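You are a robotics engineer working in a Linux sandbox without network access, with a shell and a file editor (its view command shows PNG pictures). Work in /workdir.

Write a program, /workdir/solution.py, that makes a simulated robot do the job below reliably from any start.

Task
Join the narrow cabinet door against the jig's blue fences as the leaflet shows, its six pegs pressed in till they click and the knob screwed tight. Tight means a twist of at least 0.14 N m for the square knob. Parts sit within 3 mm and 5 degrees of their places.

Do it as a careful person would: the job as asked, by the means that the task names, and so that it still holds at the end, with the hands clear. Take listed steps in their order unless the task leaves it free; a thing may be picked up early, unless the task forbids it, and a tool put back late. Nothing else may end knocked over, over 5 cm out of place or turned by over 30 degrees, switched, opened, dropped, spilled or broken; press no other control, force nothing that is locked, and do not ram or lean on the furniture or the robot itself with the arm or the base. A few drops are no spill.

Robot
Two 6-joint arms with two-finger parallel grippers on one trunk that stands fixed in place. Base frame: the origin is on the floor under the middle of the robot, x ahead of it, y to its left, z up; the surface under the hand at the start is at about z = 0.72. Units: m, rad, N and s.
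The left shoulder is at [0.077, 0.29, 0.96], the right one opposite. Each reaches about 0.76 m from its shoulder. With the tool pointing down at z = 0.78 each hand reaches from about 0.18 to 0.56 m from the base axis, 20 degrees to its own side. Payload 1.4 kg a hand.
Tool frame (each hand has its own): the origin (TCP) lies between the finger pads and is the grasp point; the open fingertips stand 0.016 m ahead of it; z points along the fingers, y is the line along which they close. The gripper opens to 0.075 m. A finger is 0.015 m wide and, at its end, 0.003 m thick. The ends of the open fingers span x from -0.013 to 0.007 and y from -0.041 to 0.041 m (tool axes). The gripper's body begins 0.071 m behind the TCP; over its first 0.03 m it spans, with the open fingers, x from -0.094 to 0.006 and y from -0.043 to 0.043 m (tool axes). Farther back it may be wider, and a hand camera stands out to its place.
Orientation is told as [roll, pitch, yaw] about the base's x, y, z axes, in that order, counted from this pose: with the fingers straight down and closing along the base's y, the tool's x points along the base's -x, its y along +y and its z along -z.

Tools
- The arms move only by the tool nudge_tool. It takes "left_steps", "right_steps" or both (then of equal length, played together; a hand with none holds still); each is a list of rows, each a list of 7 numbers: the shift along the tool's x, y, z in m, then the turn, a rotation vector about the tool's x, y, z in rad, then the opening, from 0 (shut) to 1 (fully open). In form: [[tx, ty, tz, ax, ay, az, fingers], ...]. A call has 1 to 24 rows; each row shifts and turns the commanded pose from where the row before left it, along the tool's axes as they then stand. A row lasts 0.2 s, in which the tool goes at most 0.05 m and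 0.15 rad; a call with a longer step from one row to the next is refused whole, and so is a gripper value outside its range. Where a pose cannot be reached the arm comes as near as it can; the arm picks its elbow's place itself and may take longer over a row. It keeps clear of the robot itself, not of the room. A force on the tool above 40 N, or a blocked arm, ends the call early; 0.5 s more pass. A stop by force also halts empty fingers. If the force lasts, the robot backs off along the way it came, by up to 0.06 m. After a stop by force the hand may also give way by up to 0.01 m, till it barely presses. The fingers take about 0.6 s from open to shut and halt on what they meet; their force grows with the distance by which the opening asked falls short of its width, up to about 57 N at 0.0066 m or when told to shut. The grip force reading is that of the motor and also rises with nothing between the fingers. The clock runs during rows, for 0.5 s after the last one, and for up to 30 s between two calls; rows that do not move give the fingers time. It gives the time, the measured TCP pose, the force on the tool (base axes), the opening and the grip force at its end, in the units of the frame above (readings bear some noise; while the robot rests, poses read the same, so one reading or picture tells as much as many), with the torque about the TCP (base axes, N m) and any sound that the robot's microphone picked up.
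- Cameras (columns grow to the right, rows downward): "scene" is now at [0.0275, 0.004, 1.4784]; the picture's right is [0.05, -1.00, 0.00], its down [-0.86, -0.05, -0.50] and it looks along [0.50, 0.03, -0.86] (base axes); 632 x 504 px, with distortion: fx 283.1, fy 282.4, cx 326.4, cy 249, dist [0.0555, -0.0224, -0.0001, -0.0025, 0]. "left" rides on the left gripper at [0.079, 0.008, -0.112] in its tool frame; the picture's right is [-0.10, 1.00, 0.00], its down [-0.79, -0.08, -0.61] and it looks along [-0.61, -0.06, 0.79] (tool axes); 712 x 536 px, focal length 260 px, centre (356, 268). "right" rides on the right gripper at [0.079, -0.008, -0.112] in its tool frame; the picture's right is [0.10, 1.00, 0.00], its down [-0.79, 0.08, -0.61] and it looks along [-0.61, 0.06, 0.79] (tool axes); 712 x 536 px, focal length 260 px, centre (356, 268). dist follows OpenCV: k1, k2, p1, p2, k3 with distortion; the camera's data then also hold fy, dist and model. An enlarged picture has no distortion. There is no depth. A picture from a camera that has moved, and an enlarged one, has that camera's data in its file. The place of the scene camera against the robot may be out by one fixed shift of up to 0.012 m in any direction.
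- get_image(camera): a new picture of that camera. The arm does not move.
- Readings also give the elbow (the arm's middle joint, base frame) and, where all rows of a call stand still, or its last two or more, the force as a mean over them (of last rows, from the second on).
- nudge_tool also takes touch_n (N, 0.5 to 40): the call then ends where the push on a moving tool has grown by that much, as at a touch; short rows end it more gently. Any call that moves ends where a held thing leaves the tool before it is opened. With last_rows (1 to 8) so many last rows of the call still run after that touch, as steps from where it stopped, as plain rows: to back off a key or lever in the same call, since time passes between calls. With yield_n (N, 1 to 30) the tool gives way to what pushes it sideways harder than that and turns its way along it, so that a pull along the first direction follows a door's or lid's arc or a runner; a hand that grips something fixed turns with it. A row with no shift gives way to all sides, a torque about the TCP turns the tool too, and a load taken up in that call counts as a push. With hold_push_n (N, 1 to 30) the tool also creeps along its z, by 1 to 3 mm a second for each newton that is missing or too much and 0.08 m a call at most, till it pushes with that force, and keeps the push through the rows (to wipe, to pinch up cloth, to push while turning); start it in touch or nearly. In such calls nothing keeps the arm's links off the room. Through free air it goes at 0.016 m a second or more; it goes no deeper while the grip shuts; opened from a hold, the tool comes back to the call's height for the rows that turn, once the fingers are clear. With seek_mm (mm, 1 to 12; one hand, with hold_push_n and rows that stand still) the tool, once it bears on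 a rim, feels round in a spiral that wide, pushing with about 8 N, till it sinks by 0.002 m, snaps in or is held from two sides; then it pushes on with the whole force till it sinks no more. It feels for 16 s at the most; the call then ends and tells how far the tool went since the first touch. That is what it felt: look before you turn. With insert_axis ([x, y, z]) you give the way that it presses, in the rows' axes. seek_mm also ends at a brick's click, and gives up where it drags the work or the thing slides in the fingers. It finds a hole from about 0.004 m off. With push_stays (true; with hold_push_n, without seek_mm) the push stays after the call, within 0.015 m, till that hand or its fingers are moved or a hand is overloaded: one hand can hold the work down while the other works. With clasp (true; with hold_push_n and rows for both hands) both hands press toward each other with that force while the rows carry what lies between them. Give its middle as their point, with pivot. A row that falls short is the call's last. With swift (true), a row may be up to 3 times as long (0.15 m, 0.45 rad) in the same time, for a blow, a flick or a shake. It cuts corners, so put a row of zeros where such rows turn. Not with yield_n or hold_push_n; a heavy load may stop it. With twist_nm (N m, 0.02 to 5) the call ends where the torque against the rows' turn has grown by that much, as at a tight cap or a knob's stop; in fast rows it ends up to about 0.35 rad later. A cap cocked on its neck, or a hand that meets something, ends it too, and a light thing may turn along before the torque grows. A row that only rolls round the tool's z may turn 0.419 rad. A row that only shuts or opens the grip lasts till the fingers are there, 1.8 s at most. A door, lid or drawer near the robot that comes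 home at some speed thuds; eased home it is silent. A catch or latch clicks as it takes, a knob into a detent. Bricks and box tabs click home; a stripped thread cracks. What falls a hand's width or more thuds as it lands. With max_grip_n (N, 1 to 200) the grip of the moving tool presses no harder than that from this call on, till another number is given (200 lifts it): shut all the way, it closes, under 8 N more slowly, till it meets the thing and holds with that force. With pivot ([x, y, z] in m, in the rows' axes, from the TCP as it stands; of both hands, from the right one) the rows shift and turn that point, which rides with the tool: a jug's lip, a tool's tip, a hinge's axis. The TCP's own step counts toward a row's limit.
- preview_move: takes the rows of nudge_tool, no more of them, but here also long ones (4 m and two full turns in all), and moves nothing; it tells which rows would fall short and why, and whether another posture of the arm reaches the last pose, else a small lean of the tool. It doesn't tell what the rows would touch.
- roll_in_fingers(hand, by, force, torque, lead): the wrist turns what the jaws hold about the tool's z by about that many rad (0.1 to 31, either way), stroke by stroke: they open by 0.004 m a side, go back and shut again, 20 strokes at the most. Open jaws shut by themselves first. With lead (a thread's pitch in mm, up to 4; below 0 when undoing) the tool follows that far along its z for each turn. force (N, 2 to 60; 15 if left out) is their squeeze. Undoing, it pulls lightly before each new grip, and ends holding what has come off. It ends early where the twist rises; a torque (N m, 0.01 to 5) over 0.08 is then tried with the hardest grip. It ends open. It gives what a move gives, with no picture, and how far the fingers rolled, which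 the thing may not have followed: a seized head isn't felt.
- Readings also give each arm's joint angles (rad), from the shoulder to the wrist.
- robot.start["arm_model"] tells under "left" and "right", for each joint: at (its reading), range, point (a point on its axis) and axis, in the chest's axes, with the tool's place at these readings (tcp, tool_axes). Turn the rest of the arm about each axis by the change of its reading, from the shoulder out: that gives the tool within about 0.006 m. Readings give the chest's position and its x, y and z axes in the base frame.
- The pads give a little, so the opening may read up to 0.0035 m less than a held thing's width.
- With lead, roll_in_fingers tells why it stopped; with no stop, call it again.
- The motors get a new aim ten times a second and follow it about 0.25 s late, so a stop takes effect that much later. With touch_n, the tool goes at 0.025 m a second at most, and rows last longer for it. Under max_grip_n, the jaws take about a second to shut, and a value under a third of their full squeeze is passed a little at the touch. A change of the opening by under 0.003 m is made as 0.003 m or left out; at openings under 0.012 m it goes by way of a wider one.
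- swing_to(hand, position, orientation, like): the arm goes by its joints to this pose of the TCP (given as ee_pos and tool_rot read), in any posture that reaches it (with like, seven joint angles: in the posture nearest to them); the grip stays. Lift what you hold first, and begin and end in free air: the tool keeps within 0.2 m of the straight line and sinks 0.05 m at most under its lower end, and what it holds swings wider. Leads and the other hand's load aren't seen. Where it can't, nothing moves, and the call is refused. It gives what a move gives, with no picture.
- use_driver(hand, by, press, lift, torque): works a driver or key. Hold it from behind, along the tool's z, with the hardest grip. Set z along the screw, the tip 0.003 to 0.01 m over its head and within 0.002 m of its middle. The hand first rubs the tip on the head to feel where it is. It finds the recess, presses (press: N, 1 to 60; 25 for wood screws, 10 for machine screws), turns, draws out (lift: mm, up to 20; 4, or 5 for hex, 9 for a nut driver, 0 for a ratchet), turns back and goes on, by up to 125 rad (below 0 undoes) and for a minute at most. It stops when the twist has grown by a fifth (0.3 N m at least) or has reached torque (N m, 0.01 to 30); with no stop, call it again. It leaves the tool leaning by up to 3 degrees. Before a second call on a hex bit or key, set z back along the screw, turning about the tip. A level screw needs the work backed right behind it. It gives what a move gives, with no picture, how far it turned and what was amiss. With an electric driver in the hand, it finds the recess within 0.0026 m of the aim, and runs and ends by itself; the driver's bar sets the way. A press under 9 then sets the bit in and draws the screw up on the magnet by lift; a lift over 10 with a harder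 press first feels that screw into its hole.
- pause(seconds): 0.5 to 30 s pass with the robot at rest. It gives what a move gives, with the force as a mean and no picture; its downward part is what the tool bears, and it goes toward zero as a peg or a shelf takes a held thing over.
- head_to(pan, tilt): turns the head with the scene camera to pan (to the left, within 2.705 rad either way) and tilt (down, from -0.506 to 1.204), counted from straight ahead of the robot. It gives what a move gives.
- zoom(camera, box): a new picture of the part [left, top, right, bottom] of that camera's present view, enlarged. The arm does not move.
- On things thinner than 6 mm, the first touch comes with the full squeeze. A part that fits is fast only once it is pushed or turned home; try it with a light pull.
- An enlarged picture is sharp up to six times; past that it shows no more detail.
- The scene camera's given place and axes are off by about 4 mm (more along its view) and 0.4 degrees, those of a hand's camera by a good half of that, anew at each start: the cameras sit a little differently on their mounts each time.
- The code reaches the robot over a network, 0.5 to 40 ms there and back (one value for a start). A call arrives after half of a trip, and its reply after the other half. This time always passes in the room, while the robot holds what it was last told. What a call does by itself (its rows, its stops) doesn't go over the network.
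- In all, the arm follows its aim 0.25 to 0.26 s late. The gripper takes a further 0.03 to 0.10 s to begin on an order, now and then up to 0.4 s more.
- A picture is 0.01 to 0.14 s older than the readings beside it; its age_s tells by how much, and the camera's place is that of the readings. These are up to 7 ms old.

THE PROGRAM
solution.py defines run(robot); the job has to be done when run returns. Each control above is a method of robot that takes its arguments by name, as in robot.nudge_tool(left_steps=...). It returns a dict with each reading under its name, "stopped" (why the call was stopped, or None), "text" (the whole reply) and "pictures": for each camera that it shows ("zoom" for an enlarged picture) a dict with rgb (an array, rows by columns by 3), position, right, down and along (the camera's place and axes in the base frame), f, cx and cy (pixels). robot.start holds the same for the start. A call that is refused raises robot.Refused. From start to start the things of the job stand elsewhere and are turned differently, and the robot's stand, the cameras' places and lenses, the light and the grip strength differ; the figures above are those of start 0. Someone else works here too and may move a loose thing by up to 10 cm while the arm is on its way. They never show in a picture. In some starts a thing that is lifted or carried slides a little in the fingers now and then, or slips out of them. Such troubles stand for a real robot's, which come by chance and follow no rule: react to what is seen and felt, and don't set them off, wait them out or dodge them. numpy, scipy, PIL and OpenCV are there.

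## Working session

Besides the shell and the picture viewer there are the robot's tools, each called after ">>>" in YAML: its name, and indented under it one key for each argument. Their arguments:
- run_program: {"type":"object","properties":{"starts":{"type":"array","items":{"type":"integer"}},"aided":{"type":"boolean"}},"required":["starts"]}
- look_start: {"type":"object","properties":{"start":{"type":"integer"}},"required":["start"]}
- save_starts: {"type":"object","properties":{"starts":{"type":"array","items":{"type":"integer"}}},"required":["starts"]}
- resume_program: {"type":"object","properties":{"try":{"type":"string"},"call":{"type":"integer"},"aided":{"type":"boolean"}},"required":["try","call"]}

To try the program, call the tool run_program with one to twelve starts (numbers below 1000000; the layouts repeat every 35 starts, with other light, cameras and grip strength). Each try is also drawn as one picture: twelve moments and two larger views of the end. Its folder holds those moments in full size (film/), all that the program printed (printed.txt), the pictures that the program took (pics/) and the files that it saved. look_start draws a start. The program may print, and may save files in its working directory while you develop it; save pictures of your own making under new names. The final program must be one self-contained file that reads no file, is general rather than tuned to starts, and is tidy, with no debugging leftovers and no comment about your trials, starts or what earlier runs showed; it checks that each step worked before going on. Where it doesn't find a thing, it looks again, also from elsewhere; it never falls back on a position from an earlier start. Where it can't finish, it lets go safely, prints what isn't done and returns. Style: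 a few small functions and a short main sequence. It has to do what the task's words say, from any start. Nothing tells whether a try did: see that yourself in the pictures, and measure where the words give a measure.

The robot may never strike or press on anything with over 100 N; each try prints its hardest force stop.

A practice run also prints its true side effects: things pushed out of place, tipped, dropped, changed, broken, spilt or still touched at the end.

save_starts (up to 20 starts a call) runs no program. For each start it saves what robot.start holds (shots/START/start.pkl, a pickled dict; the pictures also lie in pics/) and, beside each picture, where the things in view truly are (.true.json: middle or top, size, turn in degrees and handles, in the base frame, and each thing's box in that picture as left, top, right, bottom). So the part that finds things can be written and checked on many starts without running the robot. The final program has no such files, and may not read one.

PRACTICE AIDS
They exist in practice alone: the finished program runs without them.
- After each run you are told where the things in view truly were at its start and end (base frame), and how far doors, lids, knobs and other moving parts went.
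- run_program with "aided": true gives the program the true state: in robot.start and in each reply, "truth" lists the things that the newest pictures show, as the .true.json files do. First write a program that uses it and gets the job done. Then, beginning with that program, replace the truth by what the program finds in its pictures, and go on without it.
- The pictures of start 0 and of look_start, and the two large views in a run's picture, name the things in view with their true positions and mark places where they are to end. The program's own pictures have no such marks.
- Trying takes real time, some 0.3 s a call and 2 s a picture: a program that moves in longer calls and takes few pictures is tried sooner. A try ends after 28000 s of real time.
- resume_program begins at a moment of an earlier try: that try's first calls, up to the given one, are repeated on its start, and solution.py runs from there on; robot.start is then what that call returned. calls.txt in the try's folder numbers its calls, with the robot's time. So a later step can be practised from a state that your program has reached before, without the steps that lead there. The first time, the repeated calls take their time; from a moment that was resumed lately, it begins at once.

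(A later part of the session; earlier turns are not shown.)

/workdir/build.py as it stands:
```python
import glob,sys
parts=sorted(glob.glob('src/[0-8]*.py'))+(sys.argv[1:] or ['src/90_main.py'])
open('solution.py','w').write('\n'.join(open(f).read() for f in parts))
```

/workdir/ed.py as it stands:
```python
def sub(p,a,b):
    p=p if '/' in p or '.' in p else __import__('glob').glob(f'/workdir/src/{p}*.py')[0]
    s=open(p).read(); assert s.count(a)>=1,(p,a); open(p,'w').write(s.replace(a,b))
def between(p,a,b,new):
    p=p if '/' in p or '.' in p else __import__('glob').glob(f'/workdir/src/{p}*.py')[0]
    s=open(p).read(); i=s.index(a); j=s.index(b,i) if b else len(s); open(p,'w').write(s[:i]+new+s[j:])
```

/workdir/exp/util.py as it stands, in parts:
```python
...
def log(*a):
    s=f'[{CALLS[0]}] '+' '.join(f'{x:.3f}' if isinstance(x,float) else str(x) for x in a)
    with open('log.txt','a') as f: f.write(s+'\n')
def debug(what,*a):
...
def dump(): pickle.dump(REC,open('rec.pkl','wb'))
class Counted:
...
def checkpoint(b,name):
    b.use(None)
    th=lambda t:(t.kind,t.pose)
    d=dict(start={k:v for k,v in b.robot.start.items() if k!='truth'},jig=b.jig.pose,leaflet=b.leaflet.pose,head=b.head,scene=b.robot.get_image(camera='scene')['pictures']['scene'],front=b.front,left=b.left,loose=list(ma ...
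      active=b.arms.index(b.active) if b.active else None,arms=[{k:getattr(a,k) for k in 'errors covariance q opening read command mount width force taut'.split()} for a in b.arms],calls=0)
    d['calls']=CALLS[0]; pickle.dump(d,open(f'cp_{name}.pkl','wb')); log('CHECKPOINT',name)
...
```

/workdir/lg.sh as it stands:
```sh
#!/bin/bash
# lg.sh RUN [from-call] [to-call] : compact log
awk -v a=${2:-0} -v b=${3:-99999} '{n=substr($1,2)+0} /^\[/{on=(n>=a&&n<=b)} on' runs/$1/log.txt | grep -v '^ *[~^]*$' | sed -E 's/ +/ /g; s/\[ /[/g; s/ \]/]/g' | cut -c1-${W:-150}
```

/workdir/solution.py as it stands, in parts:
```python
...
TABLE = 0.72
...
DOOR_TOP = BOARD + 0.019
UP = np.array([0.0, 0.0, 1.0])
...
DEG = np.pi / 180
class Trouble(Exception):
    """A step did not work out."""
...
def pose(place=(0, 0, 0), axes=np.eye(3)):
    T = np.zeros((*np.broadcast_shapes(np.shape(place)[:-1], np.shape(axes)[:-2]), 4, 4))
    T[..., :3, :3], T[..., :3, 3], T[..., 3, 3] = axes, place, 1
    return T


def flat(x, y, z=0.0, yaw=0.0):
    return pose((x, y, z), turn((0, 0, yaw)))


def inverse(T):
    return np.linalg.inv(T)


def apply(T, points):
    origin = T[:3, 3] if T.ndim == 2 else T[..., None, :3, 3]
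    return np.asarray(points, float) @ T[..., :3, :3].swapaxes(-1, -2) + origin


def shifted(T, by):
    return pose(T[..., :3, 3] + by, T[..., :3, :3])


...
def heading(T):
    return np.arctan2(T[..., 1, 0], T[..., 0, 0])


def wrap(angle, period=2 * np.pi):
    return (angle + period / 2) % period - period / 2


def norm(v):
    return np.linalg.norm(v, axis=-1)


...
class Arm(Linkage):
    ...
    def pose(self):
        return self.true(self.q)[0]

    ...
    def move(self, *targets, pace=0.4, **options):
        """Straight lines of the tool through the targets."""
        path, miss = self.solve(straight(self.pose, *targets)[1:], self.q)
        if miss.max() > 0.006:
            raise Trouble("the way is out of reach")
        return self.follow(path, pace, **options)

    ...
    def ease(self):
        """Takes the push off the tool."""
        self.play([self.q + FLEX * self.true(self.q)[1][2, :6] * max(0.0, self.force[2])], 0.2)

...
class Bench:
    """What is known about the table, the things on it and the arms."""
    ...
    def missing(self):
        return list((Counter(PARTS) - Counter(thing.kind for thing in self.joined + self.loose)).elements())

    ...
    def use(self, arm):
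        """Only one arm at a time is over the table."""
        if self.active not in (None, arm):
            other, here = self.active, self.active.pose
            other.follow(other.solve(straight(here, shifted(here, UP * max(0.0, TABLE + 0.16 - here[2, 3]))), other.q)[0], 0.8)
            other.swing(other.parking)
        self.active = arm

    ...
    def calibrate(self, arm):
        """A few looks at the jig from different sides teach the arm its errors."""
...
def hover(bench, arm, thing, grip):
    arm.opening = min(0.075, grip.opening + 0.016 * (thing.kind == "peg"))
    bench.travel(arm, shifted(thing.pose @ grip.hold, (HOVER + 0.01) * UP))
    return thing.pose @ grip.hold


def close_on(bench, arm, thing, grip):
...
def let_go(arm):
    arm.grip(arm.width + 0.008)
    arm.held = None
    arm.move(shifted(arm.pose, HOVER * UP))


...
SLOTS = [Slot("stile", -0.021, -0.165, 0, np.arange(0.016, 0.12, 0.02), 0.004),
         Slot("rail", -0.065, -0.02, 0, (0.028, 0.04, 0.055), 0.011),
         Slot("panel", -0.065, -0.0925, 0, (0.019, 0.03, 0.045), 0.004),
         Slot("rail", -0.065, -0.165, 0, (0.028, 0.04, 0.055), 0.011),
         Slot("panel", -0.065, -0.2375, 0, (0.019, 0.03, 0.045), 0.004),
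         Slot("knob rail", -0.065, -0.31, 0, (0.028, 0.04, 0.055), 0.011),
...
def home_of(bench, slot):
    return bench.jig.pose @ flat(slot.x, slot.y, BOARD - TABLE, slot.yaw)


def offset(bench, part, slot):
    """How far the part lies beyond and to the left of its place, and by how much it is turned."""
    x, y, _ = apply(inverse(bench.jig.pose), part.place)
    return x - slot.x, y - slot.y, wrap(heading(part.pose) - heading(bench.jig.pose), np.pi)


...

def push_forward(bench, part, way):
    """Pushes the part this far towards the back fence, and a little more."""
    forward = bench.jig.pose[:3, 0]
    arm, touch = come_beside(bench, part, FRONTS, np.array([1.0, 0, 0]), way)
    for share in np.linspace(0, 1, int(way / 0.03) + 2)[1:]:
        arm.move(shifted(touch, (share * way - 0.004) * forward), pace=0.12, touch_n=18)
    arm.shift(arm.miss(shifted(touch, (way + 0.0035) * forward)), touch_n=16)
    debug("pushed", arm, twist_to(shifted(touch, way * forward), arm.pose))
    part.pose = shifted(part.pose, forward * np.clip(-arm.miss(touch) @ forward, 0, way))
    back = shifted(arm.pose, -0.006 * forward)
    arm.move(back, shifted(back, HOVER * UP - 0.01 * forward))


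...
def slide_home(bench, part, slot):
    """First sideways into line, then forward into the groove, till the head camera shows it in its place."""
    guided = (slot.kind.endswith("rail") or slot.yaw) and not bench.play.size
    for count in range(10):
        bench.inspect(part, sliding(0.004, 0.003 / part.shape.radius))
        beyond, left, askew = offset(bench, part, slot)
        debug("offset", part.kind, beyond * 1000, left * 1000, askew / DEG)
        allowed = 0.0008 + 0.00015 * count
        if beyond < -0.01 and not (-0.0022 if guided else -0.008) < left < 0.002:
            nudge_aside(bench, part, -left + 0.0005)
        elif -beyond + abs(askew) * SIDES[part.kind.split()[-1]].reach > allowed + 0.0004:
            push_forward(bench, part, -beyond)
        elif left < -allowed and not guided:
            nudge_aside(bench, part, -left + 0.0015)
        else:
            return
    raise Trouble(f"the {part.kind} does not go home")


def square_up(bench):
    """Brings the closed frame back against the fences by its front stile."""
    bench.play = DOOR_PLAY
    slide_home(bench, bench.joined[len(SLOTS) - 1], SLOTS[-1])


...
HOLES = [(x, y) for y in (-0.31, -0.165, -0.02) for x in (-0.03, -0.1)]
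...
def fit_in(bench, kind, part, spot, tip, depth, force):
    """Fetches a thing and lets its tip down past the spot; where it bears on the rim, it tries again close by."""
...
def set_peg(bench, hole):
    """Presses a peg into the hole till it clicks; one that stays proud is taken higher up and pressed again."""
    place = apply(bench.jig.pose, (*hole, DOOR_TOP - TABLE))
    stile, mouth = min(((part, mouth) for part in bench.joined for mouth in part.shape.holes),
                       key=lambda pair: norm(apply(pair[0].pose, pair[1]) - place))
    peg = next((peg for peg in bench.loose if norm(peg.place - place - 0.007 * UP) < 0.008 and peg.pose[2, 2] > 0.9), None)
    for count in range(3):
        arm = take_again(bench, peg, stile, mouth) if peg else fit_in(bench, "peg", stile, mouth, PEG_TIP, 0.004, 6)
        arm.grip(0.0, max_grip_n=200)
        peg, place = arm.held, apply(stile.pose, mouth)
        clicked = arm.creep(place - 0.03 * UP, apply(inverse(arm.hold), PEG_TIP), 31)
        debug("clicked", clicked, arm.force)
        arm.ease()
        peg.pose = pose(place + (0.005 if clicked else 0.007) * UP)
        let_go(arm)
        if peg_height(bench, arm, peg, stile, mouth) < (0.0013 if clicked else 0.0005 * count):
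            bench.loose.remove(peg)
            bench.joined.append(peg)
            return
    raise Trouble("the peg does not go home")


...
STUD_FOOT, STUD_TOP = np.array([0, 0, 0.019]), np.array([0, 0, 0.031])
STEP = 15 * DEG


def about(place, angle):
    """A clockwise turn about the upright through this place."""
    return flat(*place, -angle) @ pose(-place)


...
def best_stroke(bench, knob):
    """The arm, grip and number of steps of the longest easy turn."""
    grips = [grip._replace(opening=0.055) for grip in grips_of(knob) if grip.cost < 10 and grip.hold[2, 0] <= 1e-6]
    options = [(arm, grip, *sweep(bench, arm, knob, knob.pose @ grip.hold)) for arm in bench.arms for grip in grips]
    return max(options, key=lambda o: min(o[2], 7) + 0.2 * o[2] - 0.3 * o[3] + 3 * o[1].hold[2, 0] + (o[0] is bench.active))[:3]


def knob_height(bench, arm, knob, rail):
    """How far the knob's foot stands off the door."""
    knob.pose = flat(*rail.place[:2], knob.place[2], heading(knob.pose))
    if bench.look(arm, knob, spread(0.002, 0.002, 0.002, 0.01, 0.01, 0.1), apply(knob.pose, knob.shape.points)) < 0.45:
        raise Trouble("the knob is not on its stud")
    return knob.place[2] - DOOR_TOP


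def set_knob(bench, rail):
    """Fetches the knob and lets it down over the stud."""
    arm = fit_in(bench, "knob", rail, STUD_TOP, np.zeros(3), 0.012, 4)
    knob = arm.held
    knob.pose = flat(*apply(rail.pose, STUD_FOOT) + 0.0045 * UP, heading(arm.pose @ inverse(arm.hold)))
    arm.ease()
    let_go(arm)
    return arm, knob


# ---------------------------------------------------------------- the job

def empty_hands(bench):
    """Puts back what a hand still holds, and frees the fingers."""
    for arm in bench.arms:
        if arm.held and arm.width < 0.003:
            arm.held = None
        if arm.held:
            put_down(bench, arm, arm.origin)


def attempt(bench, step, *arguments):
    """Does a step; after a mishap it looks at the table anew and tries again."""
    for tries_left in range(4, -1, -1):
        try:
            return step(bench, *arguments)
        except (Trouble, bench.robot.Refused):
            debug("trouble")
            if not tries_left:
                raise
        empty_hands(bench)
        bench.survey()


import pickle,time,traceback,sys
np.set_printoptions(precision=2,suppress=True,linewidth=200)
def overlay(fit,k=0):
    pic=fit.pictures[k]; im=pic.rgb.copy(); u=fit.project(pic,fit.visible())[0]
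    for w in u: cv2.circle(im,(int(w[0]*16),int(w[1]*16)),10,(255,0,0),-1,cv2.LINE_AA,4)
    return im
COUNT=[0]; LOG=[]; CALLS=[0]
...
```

```bash
cd /workdir; W=170 ./lg.sh $(ls runs | tail -1) | grep -v " press \| look \| shift \|grasp" | head -90
```

```text
[1650] stroke right 7 29.704 twist 0.120
[1653] knob angle -11.670 z -1.516 rail [-2.12 -0.49 -7.72]
[1663] > stopped in row 6 (right hand): the torque grew by the amount asked; the commanded pose is now the measured one
[1664] turn 1 1.200 off [-1.2 -0.9 -0.3] [2.8, 1.0, 3.3] [-0.01, 0.14, 0.01] w 0.029 lead [-0.17 -0.35 0.27 0.15 -0.06 -0.18]
[1669] knob angle -12.865 z -1.479 rail [-4.6 -1.62 -15.64]
[1669] stroke right 7 29.935 twist 0.200
[1672] knob angle -10.096 z -1.185 rail [-5.05 -1.51 -18.35]
[1684] turn 1 0.600 off [-0.6 0.2 -0.4] [2.6, -0.2, 4.2] [-0.07, 0.11, 0.13] w 0.029 lead [1.05 0.36 -0.4 -3.07 9.19 18.18]
[1685] turn 2 2.500 off [-0.3 -0.4 -0.1] [3.4, 0.5, 2.2] [-0.08, 0.15, 0.14] w 0.029 lead [0.2 2.88 -6.65 2.4 5.98 16.13]
[1686] turn 3 4.000 off [-0.6 -0.4 -0.] [2.5, 0.4, 1.7] [-0.14, 0.17, 0.18] w 0.029 lead [2.43 6.99 -15.59 9.53 9.96 18.9]
[1687] turn 4 5.700 off [-1.2 -0.2 -0.3] [2.7, -0.6, 3.0] [0.0, 0.06, 0.15] w 0.029 lead [0.48 -2.22 4.09 -10.88 5.84 21.25]
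[1688] turn 5 7.400 off [-1.1 -0.6 -0.4] [2.1, 0.8, 3.7] [-0.09, 0.12, 0.18] w 0.029 lead [2.29 -0.52 -0.26 -7. 10.04 22.8]
[1689] turn 6 9.000 off [-1.3 -0.7 -0.4] [-1.5, -1.1, 1.2] [-0.08, 0.09, 0.23] w 0.029 lead [2.46 4.27 -10.61 1.77 10.63 23.95]
[1694] knob angle -19.421 z -1.000 rail [-7.61 -2.64 -26.28]
[1694] stroke right 7 30.401 twist 0.300
[1697] knob angle -18.650 z -0.910 rail [-7.8 -2.63 -26.9]
[1705] turn 1 0.500 off [-0.9 0. -1.] [2.1, 0.2, 2.9] [-0.1, 0.08, 0.14] w 0.029 lead [-1.56 -0.07 2.57 -5.89 6.35 19.81]
[1706] turn 2 1.800 off [-1.1 0.3 -0.7] [1.6, 1.2, 2.4] [-0.06, 0.04, 0.21] w 0.029 lead [0.54 -2.06 1.64 -7.11 12.41 28.48]
[1707] turn 3 3.600 off [-1.1 0. -0.8] [-1.3, -0.9, -0.8] [-0.11, 0.0, 0.23] w 0.029 lead [1.78 -1.88 0.53 -5.99 13.51 27.81]
[1708] turn 4 5.100 off [-1.1 0. -0.8] [3.7, -0.4, 2.5] [-0.11, 0.17, 0.3] w 0.029 lead [1.88 1.36 -6.52 1.18 13.93 28.92]
[1709] turn 5 7.000 off [-1.4 0.1 -0.7] [2.1, 0.2, 1.5] [-0.04, 0.09, 0.29] w 0.029 lead [1.36 1.95 -7.32 1.5 13.39 26.46]
[1710] turn 6 8.700 off [-2.1 -0.5 -0.7] [1.0, 0.5, -1.6] [0.02, 0.0, 0.26] w 0.029 lead [1.2 -2.58 4.82 -16.4 11.95 29.14]
[1711] turn 7 10.100 off [-2.3 -0.2 -0.9] [1.1, -0.2, 2.4] [0.02, -0.05, 0.27] w 0.029 lead [0.7 -3.34 5.92 -17.42 13.65 33.61]
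[1712] turn 8 11.800 off [-2.3 -0.3 -1.] [-0.1, -0.6, 1.9] [-0.03, -0.09, 0.29] w 0.029 lead [1.36 -4.4 7.69 -19.51 15.98 35.64]
[1713] turn 9 12.500 off [-2.8 -0.2 -1.3] [-1.6, -2.2, 1.4] [0.01, 0.16, 0.53] w 0.029 lead [0.01 -0.05 -2.46 -10.97 15.46 47.66]
[1718] knob angle -29.810 z -1.193 rail [-10.47 -3.24 -36.21]
[1718] stroke right 7 49.752 twist 0.500
[1721] knob angle -30.336 z -0.981 rail [-10.71 -3.73 -37.16]
[1731] turn 1 0.200 off [-0.7 0.3 -0.5] [0.8, -0.4, 1.7] [-0.11, 0.18, 0.18] w 0.029 lead [2.93 -0.17 1.58 -2.66 18.81 20.32]
[1732] turn 2 0.000 off [-1.4 0.4 -0.5] [1.7, -2.3, 1.5] [0.0, 0.2, 0.74] w 0.029 lead [3.95 -2.44 1.81 -7.01 27.51 44.25]
[1737] knob angle -30.262 z -0.745 rail [-11.45 -3.89 -37.47]
[1737] stroke right 6 30.063 twist 0.800
[1740] knob angle -30.648 z -1.052 rail [-10.94 -3.19 -37.2]
[1750] turn 1 0.400 off [-0.5 -0. -0.6] [1.8, 0.0, 3.1] [-0.04, 0.06, 0.17] w 0.029 lead [0.68 -1.52 5.5 -7.34 10.84 22.43]
[1751] turn 2 0.500 off [-0.8 -0.2 -0.7] [3.0, 0.4, 2.5] [0.03, 0.17, 0.46] w 0.029 lead [1.32 -1.26 1.98 -7.89 17.62 47.88]
[1752] turn 3 0.700 off [-1.4 -0.4 -0.8] [1.9, -0.8, 2.0] [0.02, 0.25, 0.78] w 0.029 lead [3.05 -1.71 1.33 -11.43 26.77 73.]
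[1753] turn 4 1.200 off [-2. 0.1 -0.8] [0.0, -3.1, 3.9] [0.1, 0.25, 1.0] w 0.029 lead [0.86 -2.82 4.75 -17.64 27.32 90.45]
[1758] knob angle -30.726 z -1.124 rail [-12.28 -3.7 -41.49]
```

```bash
cd /workdir
cat > /tmp/p4.py <<'EOF'
exec(open('ed.py').read())
between('85','def set_knob','','''def set_knob(bench, rail):
    """Fetches the knob and lets it down over the stud."""
    arm = fit_in(bench, "knob", rail, STUD_TOP, np.zeros(3), 0.012, 4)
    knob = arm.held
    knob.pose = flat(*apply(rail.pose, STUD_FOOT) + 0.0045 * UP, heading(arm.pose @ inverse(arm.hold)))
    arm.ease()
    let_go(arm)
    return knob


def stroke(bench, knob, rail, firm):
    """Takes the knob and turns it once, keeping the door at the fences. Tells whether the twist stopped it."""
    arm, grip, steps = best_stroke(bench, knob)
    if steps < 1:
        raise Trouble("no hand can turn the knob")
    hover(bench, arm, knob, grip)
    knob_height(bench, arm, knob, rail)
    close_on(bench, arm, knob, grip)
    angle, pace, twist = (min(20 * DEG, steps * STEP), 0.13, FIRM) if firm else (steps * STEP, 0.4, SEATING)
    start, back = arm.pose, (home_of(bench, SLOTS[5])[:3, 3] - rail.place + (0.001 * firm, 0, 0)).clip(-0.005, 0.005) * (1, 1, 0)
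    arm.move(*[shifted(about(knob.place, share * angle) @ start, share * back) for share in np.linspace(0, 1, 9)[1:]],
             pace=pace, twist_nm=twist)
    resisted = bool(arm.stopped) and "torque" in arm.stopped["stopped"]
    knob.pose = about(knob.place, heading(start) - heading(arm.pose)) @ knob.pose
    debug("turned", arm.side, firm, round(wrap(heading(start) - heading(arm.pose)) / DEG), "z", (knob.place[2] - DOOR_TOP) * 1000, back * 1000, resisted)
    let_go(arm)
    return resisted


def screw_knob(bench):
    """Runs the knob down its stud; once it seats, slow strokes tighten it."""
    square_up(bench)
    rail = bench.joined[5]
    knob = next((thing for thing in bench.loose if thing.kind == "knob" and thing.pose[2, 2] > 0.95
                 and norm(thing.place - apply(rail.pose, STUD_FOOT)) < 0.009), None) or set_knob(bench, rail)
    careful = 0
    for _ in range(70):
        resisted = stroke(bench, knob, rail, careful > 0)
        if resisted and careful and knob_height(bench, bench.active, knob, rail) < 0.0015:
            bench.loose.remove(knob)
            bench.joined.append(knob)
            return
        careful = 2 if resisted else max(0, careful - 1)
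    raise Trouble("the knob does not get tight")
''')
sub('85','STEP = 15 * DEG\n','STEP = 15 * DEG\nSEATING, FIRM = 0.12, 0.3\n')
sub('80','''    place = apply(bench.jig.pose, (*hole, DOOR_TOP - TABLE))
''','''    square_up(bench)
    place = apply(bench.jig.pose, (*hole, DOOR_TOP - TABLE))
''')
sub('70','allowed = 0.0008 + 0.00015 * count','allowed = min(0.0008 + 0.00025 * count, 0.002)')
sub('70','push_forward(bench, part, -beyond)','push_forward(bench, part, -beyond, min(0.0035 + 0.0015 * count, 0.009))')
sub('70','def push_forward(bench, part, way):\n    """Pushes the part this far towards the back fence, and a little more."""','def push_forward(bench, part, way, more):\n    """Pushes the part this far towards the back fence; aiming further by some more gives the force."""')
sub('70','(way + 0.0035) * forward','(way + more) * forward')
EOF
python /tmp/p4.py
cat > exp/e2.py <<'EOF'
def stages(b,t0,first=0):
    steps=[(join,slot) for slot in SLOTS]+[(set_peg,h) for h in HOLES]+[(screw_knob,),(square_up,)]
    for k,step in list(enumerate(steps))[first:]:
        attempt(b,*step); log('DONE',k,step[0].__name__,round(time.time()-t0))
        if k in (6,12): checkpoint(b,str(k+1))
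    b.use(None); log('FINAL',[(np.array(offset(b,p,s))*(1000,1000,1/DEG)).round(1).tolist() for p,s in zip(b.joined,SLOTS)])
    print('done')
def run(robot):
    t0=time.time(); b=None
    try:
        b=Bench(Counted(robot)); log('missing',b.missing(),'front',b.front,'left',b.left,'jig',b.jig.place)
        for arm in b.arms: b.calibrate(arm)
        stages(b,t0)
    except Exception as e:
        log(traceback.format_exc()); print('FAILED',repr(e))
    dump()
EOF
python build.py exp/util.py exp/e2.py; python -m pyflakes solution.py 2>/dev/null | head; cat sim.py | head -70
```

```text
"""offline planning harness: perfect arms, no pictures"""
exec(open('dev.py').read())
import traceback
VERB='-v' in sys.argv
class Refused(Exception): pass
class Fake:
    Refused=Refused
    def __init__(s,start):
        s.start=start; s.L={h:Linkage(start,h) for h in ('left','right')}; s.calls=0
        for l in s.L.values(): l.errors=l.errors*0
        s.cmd={h:read_pose(start,h) for h in s.L}; s.q={h:l.zero for h,l in s.L.items()}; s.w={h:.075 for h in s.L}; s.rows=0
    def reply(s):
        r={'stopped':None,'text':''}
        for h,l in s.L.items():
            T=l.chain(s.q[h])[0]; r[h+'_ee_pos']=T[:3,3]; r[h+'_tool_rot']=Rotation.from_matrix(T[:3,:3]@FINGERS_DOWN).as_euler('xyz'); r[h+'_width']=s.w[h]; r[h+'_ft_force']=[0,0,0]; r[h+'_joint angles']=np.insert(s.q[h],2,0); r[h+'_moment']=[0,0,0]
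        return r
    def nudge_tool(s,**k):
        s.calls+=1
        for h in s.L:
            for row in k.get(h+'_steps',[]):
                assert norm(row[:3])<=.05 and norm(row[3:6])<=.15 and 0<=row[6]<=1,row
                s.cmd[h]=s.cmd[h]@pose(row[:3],turn(row[3:6])); s.w[h]=max(row[6]*.075,.014); s.rows+=1
            if h+'_steps' in k: s.q[h]=s.L[h].solve(s.cmd[h],s.q[h],40)[0]
        return s.reply()
    def swing_to(s,hand,position,orientation,**k):
        s.calls+=1; s.cmd[hand]=pose(position,Rotation.from_euler('xyz',orientation).as_matrix()@FINGERS_DOWN); s.q[hand]=s.L[hand].solve(s.cmd[hand])[0]; return s.reply()
FRICTION_LAG=FRICTION_LAG*0; USUAL_ERRORS=USUAL_ERRORS*0
Bench.look=lambda *a,**k:1.0
Bench.inspect=lambda s,*a:s.use(None)
Bench.survey=lambda s:s.use(None)
Arm.find_mount=lambda s:True
check_hold=lambda arm:None
find_peg_again=lambda *a:None
HEIGHTS=itertools.cycle((0.004,0.0))
def peg_height(bench,arm,peg,stile,mouth):
    h=next(HEIGHTS); peg.pose=pose(apply(stile.pose,mouth)+(0.005+h)*UP); return h
NOTE=[]
def debug(what,*a):
    if what=='grasp': NOTE.append(f"{a[0].side[0].upper()}{round(np.arcsin(-a[2][2,0])/DEG)}")
    if what=='drawn': NOTE.append('DRAWN')
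    if what=='beside': NOTE.append(f'{a[0][0]}{a[1]}')
    if what=='trouble': NOTE.append('TROUBLE('+'<'.join(f.name for f in traceback.extract_tb(sys.exc_info()[2])[:0:-1])+': '+str(sys.exc_info()[1])+')')
    if what=='plan' and VERB: print('   ',*a)
def make(n):
    start=pickle.load(open(f'shots/{n}/start.pkl','rb')); r=Fake(start)
    L=pickle.load(open('layouts.pkl','rb'))[n]
    b=Bench.__new__(Bench); b.robot=r; b.arms=[Arm(r,'left'),Arm(r,'right')]; b.joined=[]; b.active=None
    for a in b.arms: a.swing(a.parking)
    b.jig=Thing('jig',L['jig']); b.leaflet=Thing('leaflet',L['leaflet']); b.loose=[Thing(*t) for t in L['loose']]
    b.front=b.jig.place[0]-.23; b.left=b.jig.place[1]+.23; b.furnish(); return b
def trial(n,parts):
    b=make(n); t0=time.time(); NOTE.clear()
    try:
        if 'f' in parts:
            for a in b.arms: b.calibrate(a)
        for slot in SLOTS:
            if 'f' in parts: NOTE.append('|'); attempt(b,join,slot)
            else:
                p=next(t for t in b.loose if t.kind==slot.kind); b.loose.remove(p); b.joined.append(p); p.pose=home_of(b,slot)
        for hole in HOLES if 'p' in parts else ():
            if any(t.kind=='peg' for t in b.loose): NOTE.append('|'); attempt(b,set_peg,hole)
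        if 'k' in parts: NOTE.append('|'); attempt(b,fit_knob)
        res='ok'
    except Trouble as e: res='FAIL '+str(e)+' '+'<'.join(f.name for f in traceback.extract_tb(sys.exc_info()[2])[:0:-1])
    seen=[]
    for x in NOTE:
        if not (x.startswith('TROUBLE') and x in seen): seen.append(x)
    print(n,res,b.robot.calls,f'{time.time()-t0:.0f}s',' '.join(seen),flush=True)
if __name__=='__main__':
    for n in eval(sys.argv[2]): trial(n,sys.argv[1])
```

>>> run_program:
  starts: [1,2,3,4,5,6,8,9,10,13]

```text
start 1: the program ran to its end; ended at 1380 s after 1268 calls; force stops 0; side effects: none; picture: runs/041_start1/film.png
truly, at the start (base frame, m): door stile middle [0.365, 0.084, 0.729], turned -88.0 degrees; door stile middle [0.292, 0.078, 0.729], turned 86.0 degrees; door rail middle [0.306, 0.455, 0.729], turned 23.0 degrees; door rail middle [0.313, 0.331, 0.729], turned 179.0 degrees; knob rail middle [0.403, 0.358, 0.735], turned 38.0 degrees; raised panel middle [0.647, -0.318, 0.729], turned -133.0 degrees; raised panel middle [0.319, -0.181, 0.729], turned 40.0 degrees; walnut peg middle [0.423, -0.126, 0.727], turned 111.0 degrees; walnut peg middle [0.462, -0.189, 0.727], turned -80.0 degrees; walnut peg middle [0.43, -0.266, 0.727], turned -115.0 degrees; walnut peg middle [0.495, -0.1, 0.727], turned -14.0 degrees; walnut peg middle [0.619, -0.16, 0.737], turned -72.0 degrees; walnut peg middle [0.633, -0.203, 0.737], turned -72.0 degrees; square knob middle [0.426, 0.462, 0.732], turned -118.0 degrees; small teal t-shirt middle [0.487, -0.611, 0.746], its own corners (two of the hem, then the upper outer ends) [[0.505, -0.619, 0.721], [0.471, -0.56, 0.721], [0.449, -0.524, 0.725], [0.553, -0.684, 0.721]], the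 middle of its top edge [0.487, -0.496, 0.721], 24% lying open
truly, at the end (base frame, m): door stile middle [0.557, 0.085, 0.752], turned -98.0 degrees; door stile middle [0.462, 0.095, 0.743], turned 85.0 degrees; door rail middle [0.519, 0.235, 0.748], turned -96.0 degrees; door rail middle [0.507, 0.091, 0.747], turned 84.0 degrees; knob rail middle [0.493, -0.054, 0.752], turned 83.0 degrees; raised panel middle [0.515, 0.163, 0.743], turned -95.0 degrees; raised panel middle [0.5, 0.019, 0.746], turned 84.0 degrees; walnut peg middle [0.423, -0.126, 0.727], turned 111.0 degrees; walnut peg middle [0.462, -0.189, 0.727], turned -80.0 degrees; walnut peg middle [0.43, -0.264, 0.727], turned 154.0 degrees; walnut peg middle [0.494, -0.093, 0.727], turned 68.0 degrees; walnut peg middle [0.528, -0.058, 0.758], turned -59.0 degrees; walnut peg middle [0.458, -0.05, 0.753], turned -60.0 degrees; square knob middle [0.426, 0.462, 0.732], turned -118.0 degrees; small teal t-shirt middle [0.487, -0.611, 0.746], its own corners (two of the hem, then the upper outer ends) [[0.505, -0.619, 0.721], [0.471, -0.56, 0.721], [0.449, -0.524, 0.725], [0.553, -0.684, 0.721]], the middle of its top edge [0.487, -0.496, 0.721], 24% lying open
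FAILED Trouble('the stile is not where it should be')

start 2: the program ran to its end; ended at 601 s after 476 calls; force stops 0; side effects: none; picture: runs/041_start2/film.png
truly, at the start (base frame, m): door stile middle [0.367, -0.023, 0.729], turned -92.0 degrees; door stile middle [0.282, 0.015, 0.729], turned 89.0 degrees; door rail middle [0.43, 0.319, 0.729], turned 26.0 degrees; door rail middle [0.304, 0.281, 0.729], turned -141.0 degrees; knob rail middle [0.424, 0.232, 0.735], turned -89.0 degrees; raised panel middle [0.387, -0.257, 0.729], turned 21.0 degrees; raised panel middle [0.423, -0.399, 0.729], turned 171.0 degrees; walnut peg middle [0.496, -0.225, 0.737], turned -92.0 degrees; walnut peg middle [0.494, -0.271, 0.737], turned -92.0 degrees; walnut peg middle [0.493, -0.317, 0.737], turned -92.0 degrees; walnut peg middle [0.642, -0.266, 0.727], turned 32.0 degrees; walnut peg middle [0.655, -0.225, 0.727], turned 140.0 degrees; walnut peg middle [0.6, -0.377, 0.727], turned -108.0 degrees; square knob middle [0.625, 0.267, 0.732], turned 172.0 degrees; peg holder middle [0.519, -0.271, 0.729], turned -92.0 degrees
truly, at the end (base frame, m): door stile middle [0.554, 0.01, 0.741], turned -90.0 degrees; door stile middle [0.459, 0.004, 0.75], turned 90.0 degrees; door rail middle [0.51, 0.155, 0.741], turned 90.0 degrees; door rail middle [0.51, 0.01, 0.742], turned -90.0 degrees; knob rail middle [0.51, -0.135, 0.748], turned -90.0 degrees; raised panel middle [0.51, -0.063, 0.741], turned 90.0 degrees; raised panel middle [0.51, 0.083, 0.741], turned -90.0 degrees; walnut peg middle [0.496, -0.225, 0.737], turned -92.0 degrees; walnut peg middle [0.494, -0.271, 0.737], turned -92.0 degrees; walnut peg middle [0.493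, -0.317, 0.737], turned -92.0 degrees; walnut peg middle [0.642, -0.266, 0.727], turned 32.0 degrees; walnut peg middle [0.6, -0.377, 0.727], turned -108.0 degrees; square knob middle [0.625, 0.267, 0.732], turned 172.0 degrees; peg holder middle [0.519, -0.271, 0.729], turned -92.0 degrees; leaflet middle [0.791, -0.015, 0.853], turned -89.0 degrees
FAILED Trouble('the stile is not where it was')

start 3: the program ran to its end; ended at 213 s after 167 calls; force stops 0; side effects: none; picture: runs/041_start3/film.png
truly, at the start (base frame, m): door stile middle [0.32, 0.05, 0.729], turned -90.0 degrees; door stile middle [0.226, 0.014, 0.729], turned 89.0 degrees; door rail middle [0.3, 0.378, 0.729], turned -131.0 degrees; door rail middle [0.27, 0.264, 0.729], turned -88.0 degrees; knob rail middle [0.457, 0.359, 0.735], turned -158.0 degrees; raised panel middle [0.243, -0.247, 0.729], turned -106.0 degrees; raised panel middle [0.343, -0.196, 0.729], turned -104.0 degrees; walnut peg middle [0.447, -0.154, 0.727], turned 101.0 degrees; walnut peg middle [0.45, -0.23, 0.737], turned -90.0 degrees; walnut peg middle [0.348, -0.325, 0.727], turned 42.0 degrees; walnut peg middle [0.585, -0.09, 0.727], turned 30.0 degrees; walnut peg middle [0.599, -0.201, 0.727], turned 115.0 degrees; walnut peg middle [0.625, -0.274, 0.727], turned 168.0 degrees; square knob middle [0.533, 0.374, 0.732], turned 20.0 degrees; peg holder middle [0.475, -0.23, 0.729], turned -90.0 degrees
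truly, at the end (base frame, m): door stile middle [0.504, 0.059, 0.741], turned -90.0 degrees; door stile middle [0.226, 0.014, 0.729], turned 89.0 degrees; door rail middle [0.238, 0.341, 0.729], turned -131.0 degrees; door rail middle [0.46, 0.205, 0.741], turned -90.0 degrees; knob rail middle [0.457, 0.359, 0.735], turned -158.0 degrees; raised panel middle [0.243, -0.247, 0.729], turned -106.0 degrees; raised panel middle [0.349, -0.196, 0.729], turned -109.0 degrees; walnut peg middle [0.447, -0.154, 0.727], turned 101.0 degrees; walnut peg middle [0.45, -0.23, 0.737], turned -90.0 degrees; walnut peg middle [0.348, -0.325, 0.727], turned 42.0 degrees; walnut peg middle [0.585, -0.09, 0.727], turned 30.0 degrees; walnut peg middle [0.599, -0.201, 0.727], turned 115.0 degrees; walnut peg middle [0.625, -0.274, 0.727], turned 168.0 degrees; square knob middle [0.533, 0.374, 0.732], turned 20.0 degrees; peg holder middle [0.475, -0.23, 0.729], turned -90.0 degrees
FAILED Trouble('the panel is not in the fingers')

start 4: the program ran to its end; ended at 2123 s after 1934 calls; force stops 0; side effects: cd peg0 is still touched; picture: runs/041_start4/film.png
truly, at the start (base frame, m): door stile middle [0.381, 0.097, 0.729], turned -92.0 degrees; door stile middle [0.297, 0.119, 0.729], turned 94.0 degrees; door rail middle [0.355, 0.435, 0.729], turned -38.0 degrees; door rail middle [0.452, 0.331, 0.729], turned 85.0 degrees; knob rail middle [0.506, 0.425, 0.735], turned -120.0 degrees; raised panel middle [0.37, -0.171, 0.729], turned -174.0 degrees; raised panel middle [0.419, -0.326, 0.729], turned -16.0 degrees; walnut peg middle [0.358, -0.107, 0.727], turned 104.0 degrees; walnut peg middle [0.457, -0.156, 0.727], turned 156.0 degrees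; walnut peg middle [0.536, -0.283, 0.727], turned 123.0 degrees; walnut peg middle [0.578, -0.09, 0.727], turned -68.0 degrees; walnut peg middle [0.676, -0.283, 0.727], turned -155.0 degrees; square knob middle [0.601, 0.332, 0.732], turned -133.0 degrees; small teal t-shirt middle [0.487, -0.611, 0.746], its own corners (two of the hem, then the upper outer ends) [[0.505, -0.619, 0.721], [0.471, -0.56, 0.721], [0.449, -0.524, 0.725], [0.553, -0.684, 0.721]], the middle of its top edge [0.487, -0.496, 0.721], 24% lying open
truly, at the end (base frame, m): door stile middle [0.466, 0.11, 0.741], turned 90.0 degrees; door stile middle [0.554, 0.109, 0.741], turned -90.0 degrees; door rail middle [0.51, 0.255, 0.741], turned -91.0 degrees; door rail middle [0.51, 0.11, 0.741], turned 89.0 degrees; knob rail middle [0.51, -0.035, 0.747], turned -91.0 degrees; raised panel middle [0.51, 0.182, 0.741], turned 90.0 degrees; raised panel middle [0.511, 0.037, 0.741], turned 90.0 degrees; walnut peg middle [0.549, 0.11, 0.777], turned 75.0 degrees; walnut peg middle [0.545, -0.036, 0.75], turned -138.0 degrees; walnut peg middle [0.536, -0.283, 0.727], turned 123.0 degrees; walnut peg middle [0.578, -0.09, 0.727], turned -68.0 degrees; walnut peg middle [0.475, -0.035, 0.754], turned -92.0 degrees; walnut peg middle [0.676, -0.283, 0.727], turned -155.0 degrees; square knob middle [0.601, 0.332, 0.732], turned -133.0 degrees; leaflet middle [0.729, 0.042, 0.853], turned -94.0 degrees; peg holder middle [0.529, -0.181, 0.729], turned -90.0 degrees
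truly, parts that move: right hall chest top drawer slides from 0 (shut) to 250 (open) mm: 0 at the start, 0 to 0 on the way, 0 at the end
FAILED Trouble('the peg does not go into its place')

start 5: the program ran to its end; ended at 2460 s after 2030 calls; force stops 0; side effects: none; picture: runs/041_start5/film.png
truly, at the start (base frame, m): door stile middle [0.32, 0.007, 0.729], turned -91.0 degrees; door stile middle [0.225, -0.01, 0.729], turned 90.0 degrees; door rail middle [0.42, 0.281, 0.729], turned -44.0 degrees; door rail middle [0.265, 0.259, 0.729], turned -29.0 degrees; knob rail middle [0.578, 0.349, 0.735], turned 70.0 degrees; raised panel middle [0.28, -0.321, 0.729], turned 94.0 degrees; raised panel middle [0.42, -0.433, 0.729], turned -153.0 degrees; walnut peg middle [0.45, -0.234, 0.737], turned -90.0 degrees; walnut peg middle [0.45, -0.28, 0.737], turned -90.0 degrees; walnut peg middle [0.385, -0.238, 0.727], turned 105.0 degrees; walnut peg middle [0.584, -0.211, 0.727], turned -178.0 degrees; walnut peg middle [0.548, -0.288, 0.727], turned 45.0 degrees; walnut peg middle [0.574, -0.331, 0.727], turned -166.0 degrees; square knob middle [0.541, 0.279, 0.732], turned 90.0 degrees; peg holder middle [0.475, -0.28, 0.729], turned -90.0 degrees
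truly, at the end (base frame, m): door stile middle [0.504, 0.008, 0.741], turned -90.0 degrees; door stile middle [0.415, 0.01, 0.741], turned 90.0 degrees; door rail middle [0.46, 0.154, 0.741], turned -91.0 degrees; door rail middle [0.46, 0.009, 0.741], turned -91.0 degrees; knob rail middle [0.459, -0.136, 0.747], turned -91.0 degrees; raised panel middle [0.459, -0.063, 0.741], turned -90.0 degrees; raised panel middle [0.46, 0.081, 0.741], turned -91.0 degrees; walnut peg middle [0.495, -0.137, 0.751], turned -45.0 degrees; walnut peg middle [0.424, -0.135, 0.75], turned -47.0 degrees; walnut peg middle [0.495, 0.008, 0.75], turned -59.0 degrees; walnut peg middle [0.425, 0.155, 0.751], turned 60.0 degrees; walnut peg middle [0.495, 0.153, 0.75], turned 165.0 degrees; walnut peg middle [0.424, 0.01, 0.751], turned 165.0 degrees; square knob middle [0.459, -0.136, 0.764], turned 44.0 degrees; small teal t-shirt middle [0.437, -0.711, 0.746], its own corners (two of the hem, then the upper outer ends) [[0.455, -0.719, 0.721], [0.421, -0.66, 0.721], [0.399, -0.624, 0.725], [0.503, -0.784, 0.721]], the middle of its top edge [0.437, -0.596, 0.721], 24% lying open
truly, parts that move: right hall chest top drawer slides from 0 (shut) to 250 (open) mm: 0 at the start, 0 to 0 on the way, 0 at the end
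done

start 6: the program ran to its end; ended at 1438 s after 1240 calls; force stops 0; side effects: none; picture: runs/041_start6/film.png
truly, at the start (base frame, m): door stile middle [0.419, 0.061, 0.729], turned -89.0 degrees; door stile middle [0.346, 0.106, 0.729], turned 86.0 degrees; door rail middle [0.353, 0.329, 0.729], turned 120.0 degrees; door rail middle [0.519, 0.296, 0.729], turned 100.0 degrees; knob rail middle [0.625, 0.394, 0.735], turned 82.0 degrees; raised panel middle [0.346, -0.168, 0.729], turned 86.0 degrees; raised panel middle [0.426, -0.34, 0.729], turned -12.0 degrees; walnut peg middle [0.504, -0.131, 0.727], turned 105.0 degrees; walnut peg middle [0.495, -0.19, 0.727], turned 148.0 degrees; walnut peg middle [0.513, -0.301, 0.727], turned 128.0 degrees; walnut peg middle [0.564, -0.14, 0.727], turned 53.0 degrees; walnut peg middle [0.651, -0.207, 0.727], turned 46.0 degrees; square knob middle [0.607, 0.328, 0.732], turned -86.0 degrees; peg holder middle [0.575, -0.23, 0.729], turned -90.0 degrees
truly, at the end (base frame, m): door stile middle [0.604, 0.059, 0.741], turned -90.0 degrees; door stile middle [0.516, 0.06, 0.741], turned 90.0 degrees; door rail middle [0.56, 0.205, 0.741], turned 90.0 degrees; door rail middle [0.56, 0.06, 0.741], turned 90.0 degrees; knob rail middle [0.56, -0.085, 0.747], turned 90.0 degrees; raised panel middle [0.56, 0.132, 0.741], turned 90.0 degrees; raised panel middle [0.56, -0.013, 0.741], turned 90.0 degrees; walnut peg middle [0.504, -0.131, 0.727], turned 105.0 degrees; walnut peg middle [0.595, -0.086, 0.75], turned 147.0 degrees; walnut peg middle [0.595, 0.059, 0.75], turned 165.0 degrees; walnut peg middle [0.564, -0.14, 0.727], turned 53.0 degrees; walnut peg middle [0.525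, -0.085, 0.75], turned 136.0 degrees; walnut peg middle [0.524, 0.059, 0.76], turned -154.0 degrees; leaflet middle [0.816, 0.056, 0.853], turned -92.0 degrees; peg holder middle [0.576, -0.229, 0.729], turned -90.0 degrees
truly, parts that move: right hall chest top drawer slides from 0 (shut) to 250 (open) mm: 0 at the start, 0 to 0 on the way, 0 at the end
FAILED Trouble('the peg is not in its hole')

start 8: the program ran to its end; ended at 1321 s after 1202 calls; force stops 0; side effects: cd peg5 is still touched; picture: runs/041_start8/film.png
truly, at the start (base frame, m): door stile middle [0.368, 0.089, 0.729], turned -88.0 degrees; door stile middle [0.283, 0.072, 0.729], turned 91.0 degrees; door rail middle [0.287, 0.383, 0.729], turned 21.0 degrees; door rail middle [0.38, 0.435, 0.729], turned -172.0 degrees; knob rail middle [0.495, 0.38, 0.735], turned 104.0 degrees; raised panel middle [0.302, -0.227, 0.729], turned -76.0 degrees; raised panel middle [0.423, -0.176, 0.729], turned -87.0 degrees; walnut peg middle [0.492, -0.127, 0.737], turned -85.0 degrees; walnut peg middle [0.495, -0.173, 0.737], turned -85.0 degrees; walnut peg middle [0.493, -0.323, 0.727], turned -22.0 degrees; walnut peg middle [0.666, -0.141, 0.727], turned -164.0 degrees; walnut peg middle [0.593, -0.236, 0.727], turned -89.0 degrees; walnut peg middle [0.633, -0.328, 0.727], turned -11.0 degrees; square knob middle [0.616, 0.434, 0.732], turned -109.0 degrees; peg holder middle [0.52, -0.171, 0.729], turned -85.0 degrees; leaflet middle [0.749, 0.126, 0.853], turned -86.0 degrees
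truly, at the end (base frame, m): door stile middle [0.554, 0.11, 0.741], turned -90.0 degrees; door stile middle [0.466, 0.11, 0.741], turned 90.0 degrees; door rail middle [0.51, 0.11, 0.741], turned -90.0 degrees; door rail middle [0.51, 0.255, 0.741], turned 90.0 degrees; knob rail middle [0.51, -0.035, 0.747], turned 90.0 degrees; raised panel middle [0.511, 0.183, 0.741], turned -90.0 degrees; raised panel middle [0.51, 0.038, 0.741], turned -90.0 degrees; walnut peg middle [0.545, -0.035, 0.75], turned -104.0 degrees; walnut peg middle [0.475, -0.035, 0.75], turned -74.0 degrees; walnut peg middle [0.493, -0.323, 0.727], turned -22.0 degrees; walnut peg middle [0.666, -0.141, 0.727], turned -164.0 degrees; walnut peg middle [0.593, -0.236, 0.727], turned -89.0 degrees; walnut peg middle [0.548, 0.113, 0.781], turned 149.0 degrees; square knob middle [0.616, 0.434, 0.732], turned -109.0 degrees; leaflet middle [0.749, 0.126, 0.853], turned -86.0 degrees; peg holder middle [0.523, -0.171, 0.729], turned -87.0 degrees
FAILED Trouble('the peg does not go into its place')

start 9: the program ran to its end; ended at 811 s after 669 calls; force stops 0; side effects: none; picture: runs/041_start9/film.png
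truly, at the start (base frame, m): door stile middle [0.364, -0.036, 0.729], turned -92.0 degrees; door stile middle [0.276, -0.025, 0.729], turned 89.0 degrees; door rail middle [0.301, 0.246, 0.729], turned -104.0 degrees; door rail middle [0.472, 0.239, 0.729], turned -3.0 degrees; knob rail middle [0.665, 0.237, 0.735], turned -161.0 degrees; raised panel middle [0.286, -0.293, 0.729], turned -52.0 degrees; raised panel middle [0.402, -0.332, 0.729], turned -104.0 degrees; walnut peg middle [0.388, -0.229, 0.727], turned 169.0 degrees; walnut peg middle [0.5, -0.33, 0.737], turned -90.0 degrees; walnut peg middle [0.462, -0.39, 0.727], turned 157.0 degrees; walnut peg middle [0.523, -0.234, 0.727], turned -56.0 degrees; walnut peg middle [0.732, -0.325, 0.727], turned -103.0 degrees; square knob middle [0.532, 0.267, 0.732], turned 117.0 degrees; peg holder middle [0.525, -0.33, 0.729], turned -90.0 degrees
truly, at the end (base frame, m): door stile middle [0.554, -0.04, 0.741], turned -90.0 degrees; door stile middle [0.466, -0.04, 0.741], turned 90.0 degrees; door rail middle [0.51, -0.04, 0.741], turned -90.0 degrees; door rail middle [0.51, 0.105, 0.741], turned -90.0 degrees; knob rail middle [0.51, -0.185, 0.747], turned -90.0 degrees; raised panel middle [0.51, -0.112, 0.741], turned 90.0 degrees; raised panel middle [0.511, 0.033, 0.741], turned -90.0 degrees; walnut peg middle [0.411, -0.26, 0.727], turned -121.0 degrees; walnut peg middle [0.545, -0.185, 0.75], turned -75.0 degrees; walnut peg middle [0.523, -0.234, 0.727], turned -56.0 degrees; square knob middle [0.532, 0.267, 0.732], turned 117.0 degrees; peg holder middle [0.529, -0.328, 0.729], turned -91.0 degrees; leaflet middle [0.788, -0.065, 0.853], turned -97.0 degrees
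FAILED Trouble('the hand was stopped on its way')

start 10: the program ran to its end; ended at 449 s after 367 calls; force stops 0; side effects: none; picture: runs/041_start10/film.png
truly, at the start (base frame, m): door stile middle [0.361, 0.06, 0.729], turned -90.0 degrees; door stile middle [0.28, 0.18, 0.729], turned 89.0 degrees; door rail middle [0.38, 0.316, 0.729], turned 39.0 degrees; door rail middle [0.61, 0.347, 0.729], turned 38.0 degrees; knob rail middle [0.533, 0.44, 0.735], turned -91.0 degrees; raised panel middle [0.297, -0.24, 0.729], turned 65.0 degrees; raised panel middle [0.396, -0.233, 0.729], turned -95.0 degrees; walnut peg middle [0.457, -0.165, 0.727], turned -154.0 degrees; walnut peg middle [0.502, -0.218, 0.737], turned -92.0 degrees; walnut peg middle [0.384, -0.344, 0.727], turned 155.0 degrees; walnut peg middle [0.731, -0.2, 0.727], turned -3.0 degrees; walnut peg middle [0.628, -0.252, 0.727], turned -19.0 degrees; walnut peg middle [0.742, -0.297, 0.727], turned -82.0 degrees; square knob middle [0.517, 0.377, 0.732], turned 9.0 degrees; peg holder middle [0.527, -0.219, 0.729], turned -92.0 degrees; leaflet middle [0.719, 0.044, 0.853], turned -93.0 degrees
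truly, at the end (base frame, m): door stile middle [0.554, 0.06, 0.741], turned -90.0 degrees; door stile middle [0.28, 0.18, 0.729], turned 89.0 degrees; door rail middle [0.51, 0.205, 0.741], turned 90.0 degrees; door rail middle [0.51, 0.06, 0.741], turned 90.0 degrees; knob rail middle [0.533, 0.44, 0.735], turned -91.0 degrees; raised panel middle [0.511, 0.133, 0.741], turned 90.0 degrees; raised panel middle [0.51, -0.012, 0.741], turned -90.0 degrees; walnut peg middle [0.457, -0.165, 0.727], turned -154.0 degrees; walnut peg middle [0.502, -0.218, 0.737], turned -92.0 degrees; walnut peg middle [0.384, -0.344, 0.727], turned 155.0 degrees; walnut peg middle [0.628, -0.252, 0.727], turned -19.0 degrees; walnut peg middle [0.742, -0.297, 0.727], turned -82.0 degrees; square knob middle [0.517, 0.377, 0.732], turned 9.0 degrees; small teal t-shirt middle [0.487, -0.661, 0.746], its own corners (two of the hem, then the upper outer ends) [[0.505, -0.669, 0.721], [0.471, -0.61, 0.721], [0.449, -0.574, 0.725], [0.553, -0.734, 0.721]], the middle of its top edge [0.487, -0.546, 0.721], 24% lying open
FAILED Trouble("the knob rail can't be taken")

start 13: the program ran to its end; ended at 1646 s after 1491 calls; force stops 0; side effects: cd peg1 is still touched; picture: runs/041_start13/film.png
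truly, at the start (base frame, m): door stile middle [0.407, -0.018, 0.729], turned -90.0 degrees; door stile middle [0.323, -0.008, 0.729], turned 89.0 degrees; door rail middle [0.363, 0.335, 0.729], turned 85.0 degrees; door rail middle [0.366, 0.222, 0.729], turned 39.0 degrees; knob rail middle [0.484, 0.272, 0.735], turned -22.0 degrees; raised panel middle [0.343, -0.305, 0.729], turned -96.0 degrees; raised panel middle [0.429, -0.368, 0.729], turned -97.0 degrees; walnut peg middle [0.657, -0.228, 0.727], turned 76.0 degrees; walnut peg middle [0.394, -0.222, 0.727], turned 86.0 degrees; walnut peg middle [0.551, -0.355, 0.727], turned 154.0 degrees; walnut peg middle [0.704, -0.283, 0.737], turned -116.0 degrees; walnut peg middle [0.684, -0.324, 0.737], turned -116.0 degrees; walnut peg middle [0.647, -0.428, 0.727], turned -112.0 degrees; square knob middle [0.599, 0.296, 0.732], turned -176.0 degrees; peg holder middle [0.661, -0.313, 0.729], turned -116.0 degrees
truly, at the end (base frame, m): door stile middle [0.604, 0.009, 0.741], turned -90.0 degrees; door stile middle [0.516, 0.01, 0.741], turned 90.0 degrees; door rail middle [0.56, 0.01, 0.741], turned 90.0 degrees; door rail middle [0.56, 0.155, 0.741], turned 90.0 degrees; knob rail middle [0.559, -0.135, 0.747], turned -90.0 degrees; raised panel middle [0.559, -0.062, 0.741], turned -90.0 degrees; raised panel middle [0.56, 0.083, 0.741], turned 90.0 degrees; walnut peg middle [0.657, -0.228, 0.727], turned 76.0 degrees; walnut peg middle [0.525, -0.139, 0.767], turned -75.0 degrees; walnut peg middle [0.551, -0.355, 0.727], turned 154.0 degrees; walnut peg middle [0.706, -0.283, 0.737], turned -116.0 degrees; walnut peg middle [0.594, -0.136, 0.75], turned -97.0 degrees; walnut peg middle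 [0.647, -0.428, 0.727], turned -112.0 degrees; square knob middle [0.599, 0.296, 0.732], turned -176.0 degrees; peg holder middle [0.663, -0.314, 0.729], turned -116.0 degrees; leaflet middle [0.823, 0.12, 0.853], turned -86.0 degrees
FAILED Trouble('the peg does not go into its place')
```

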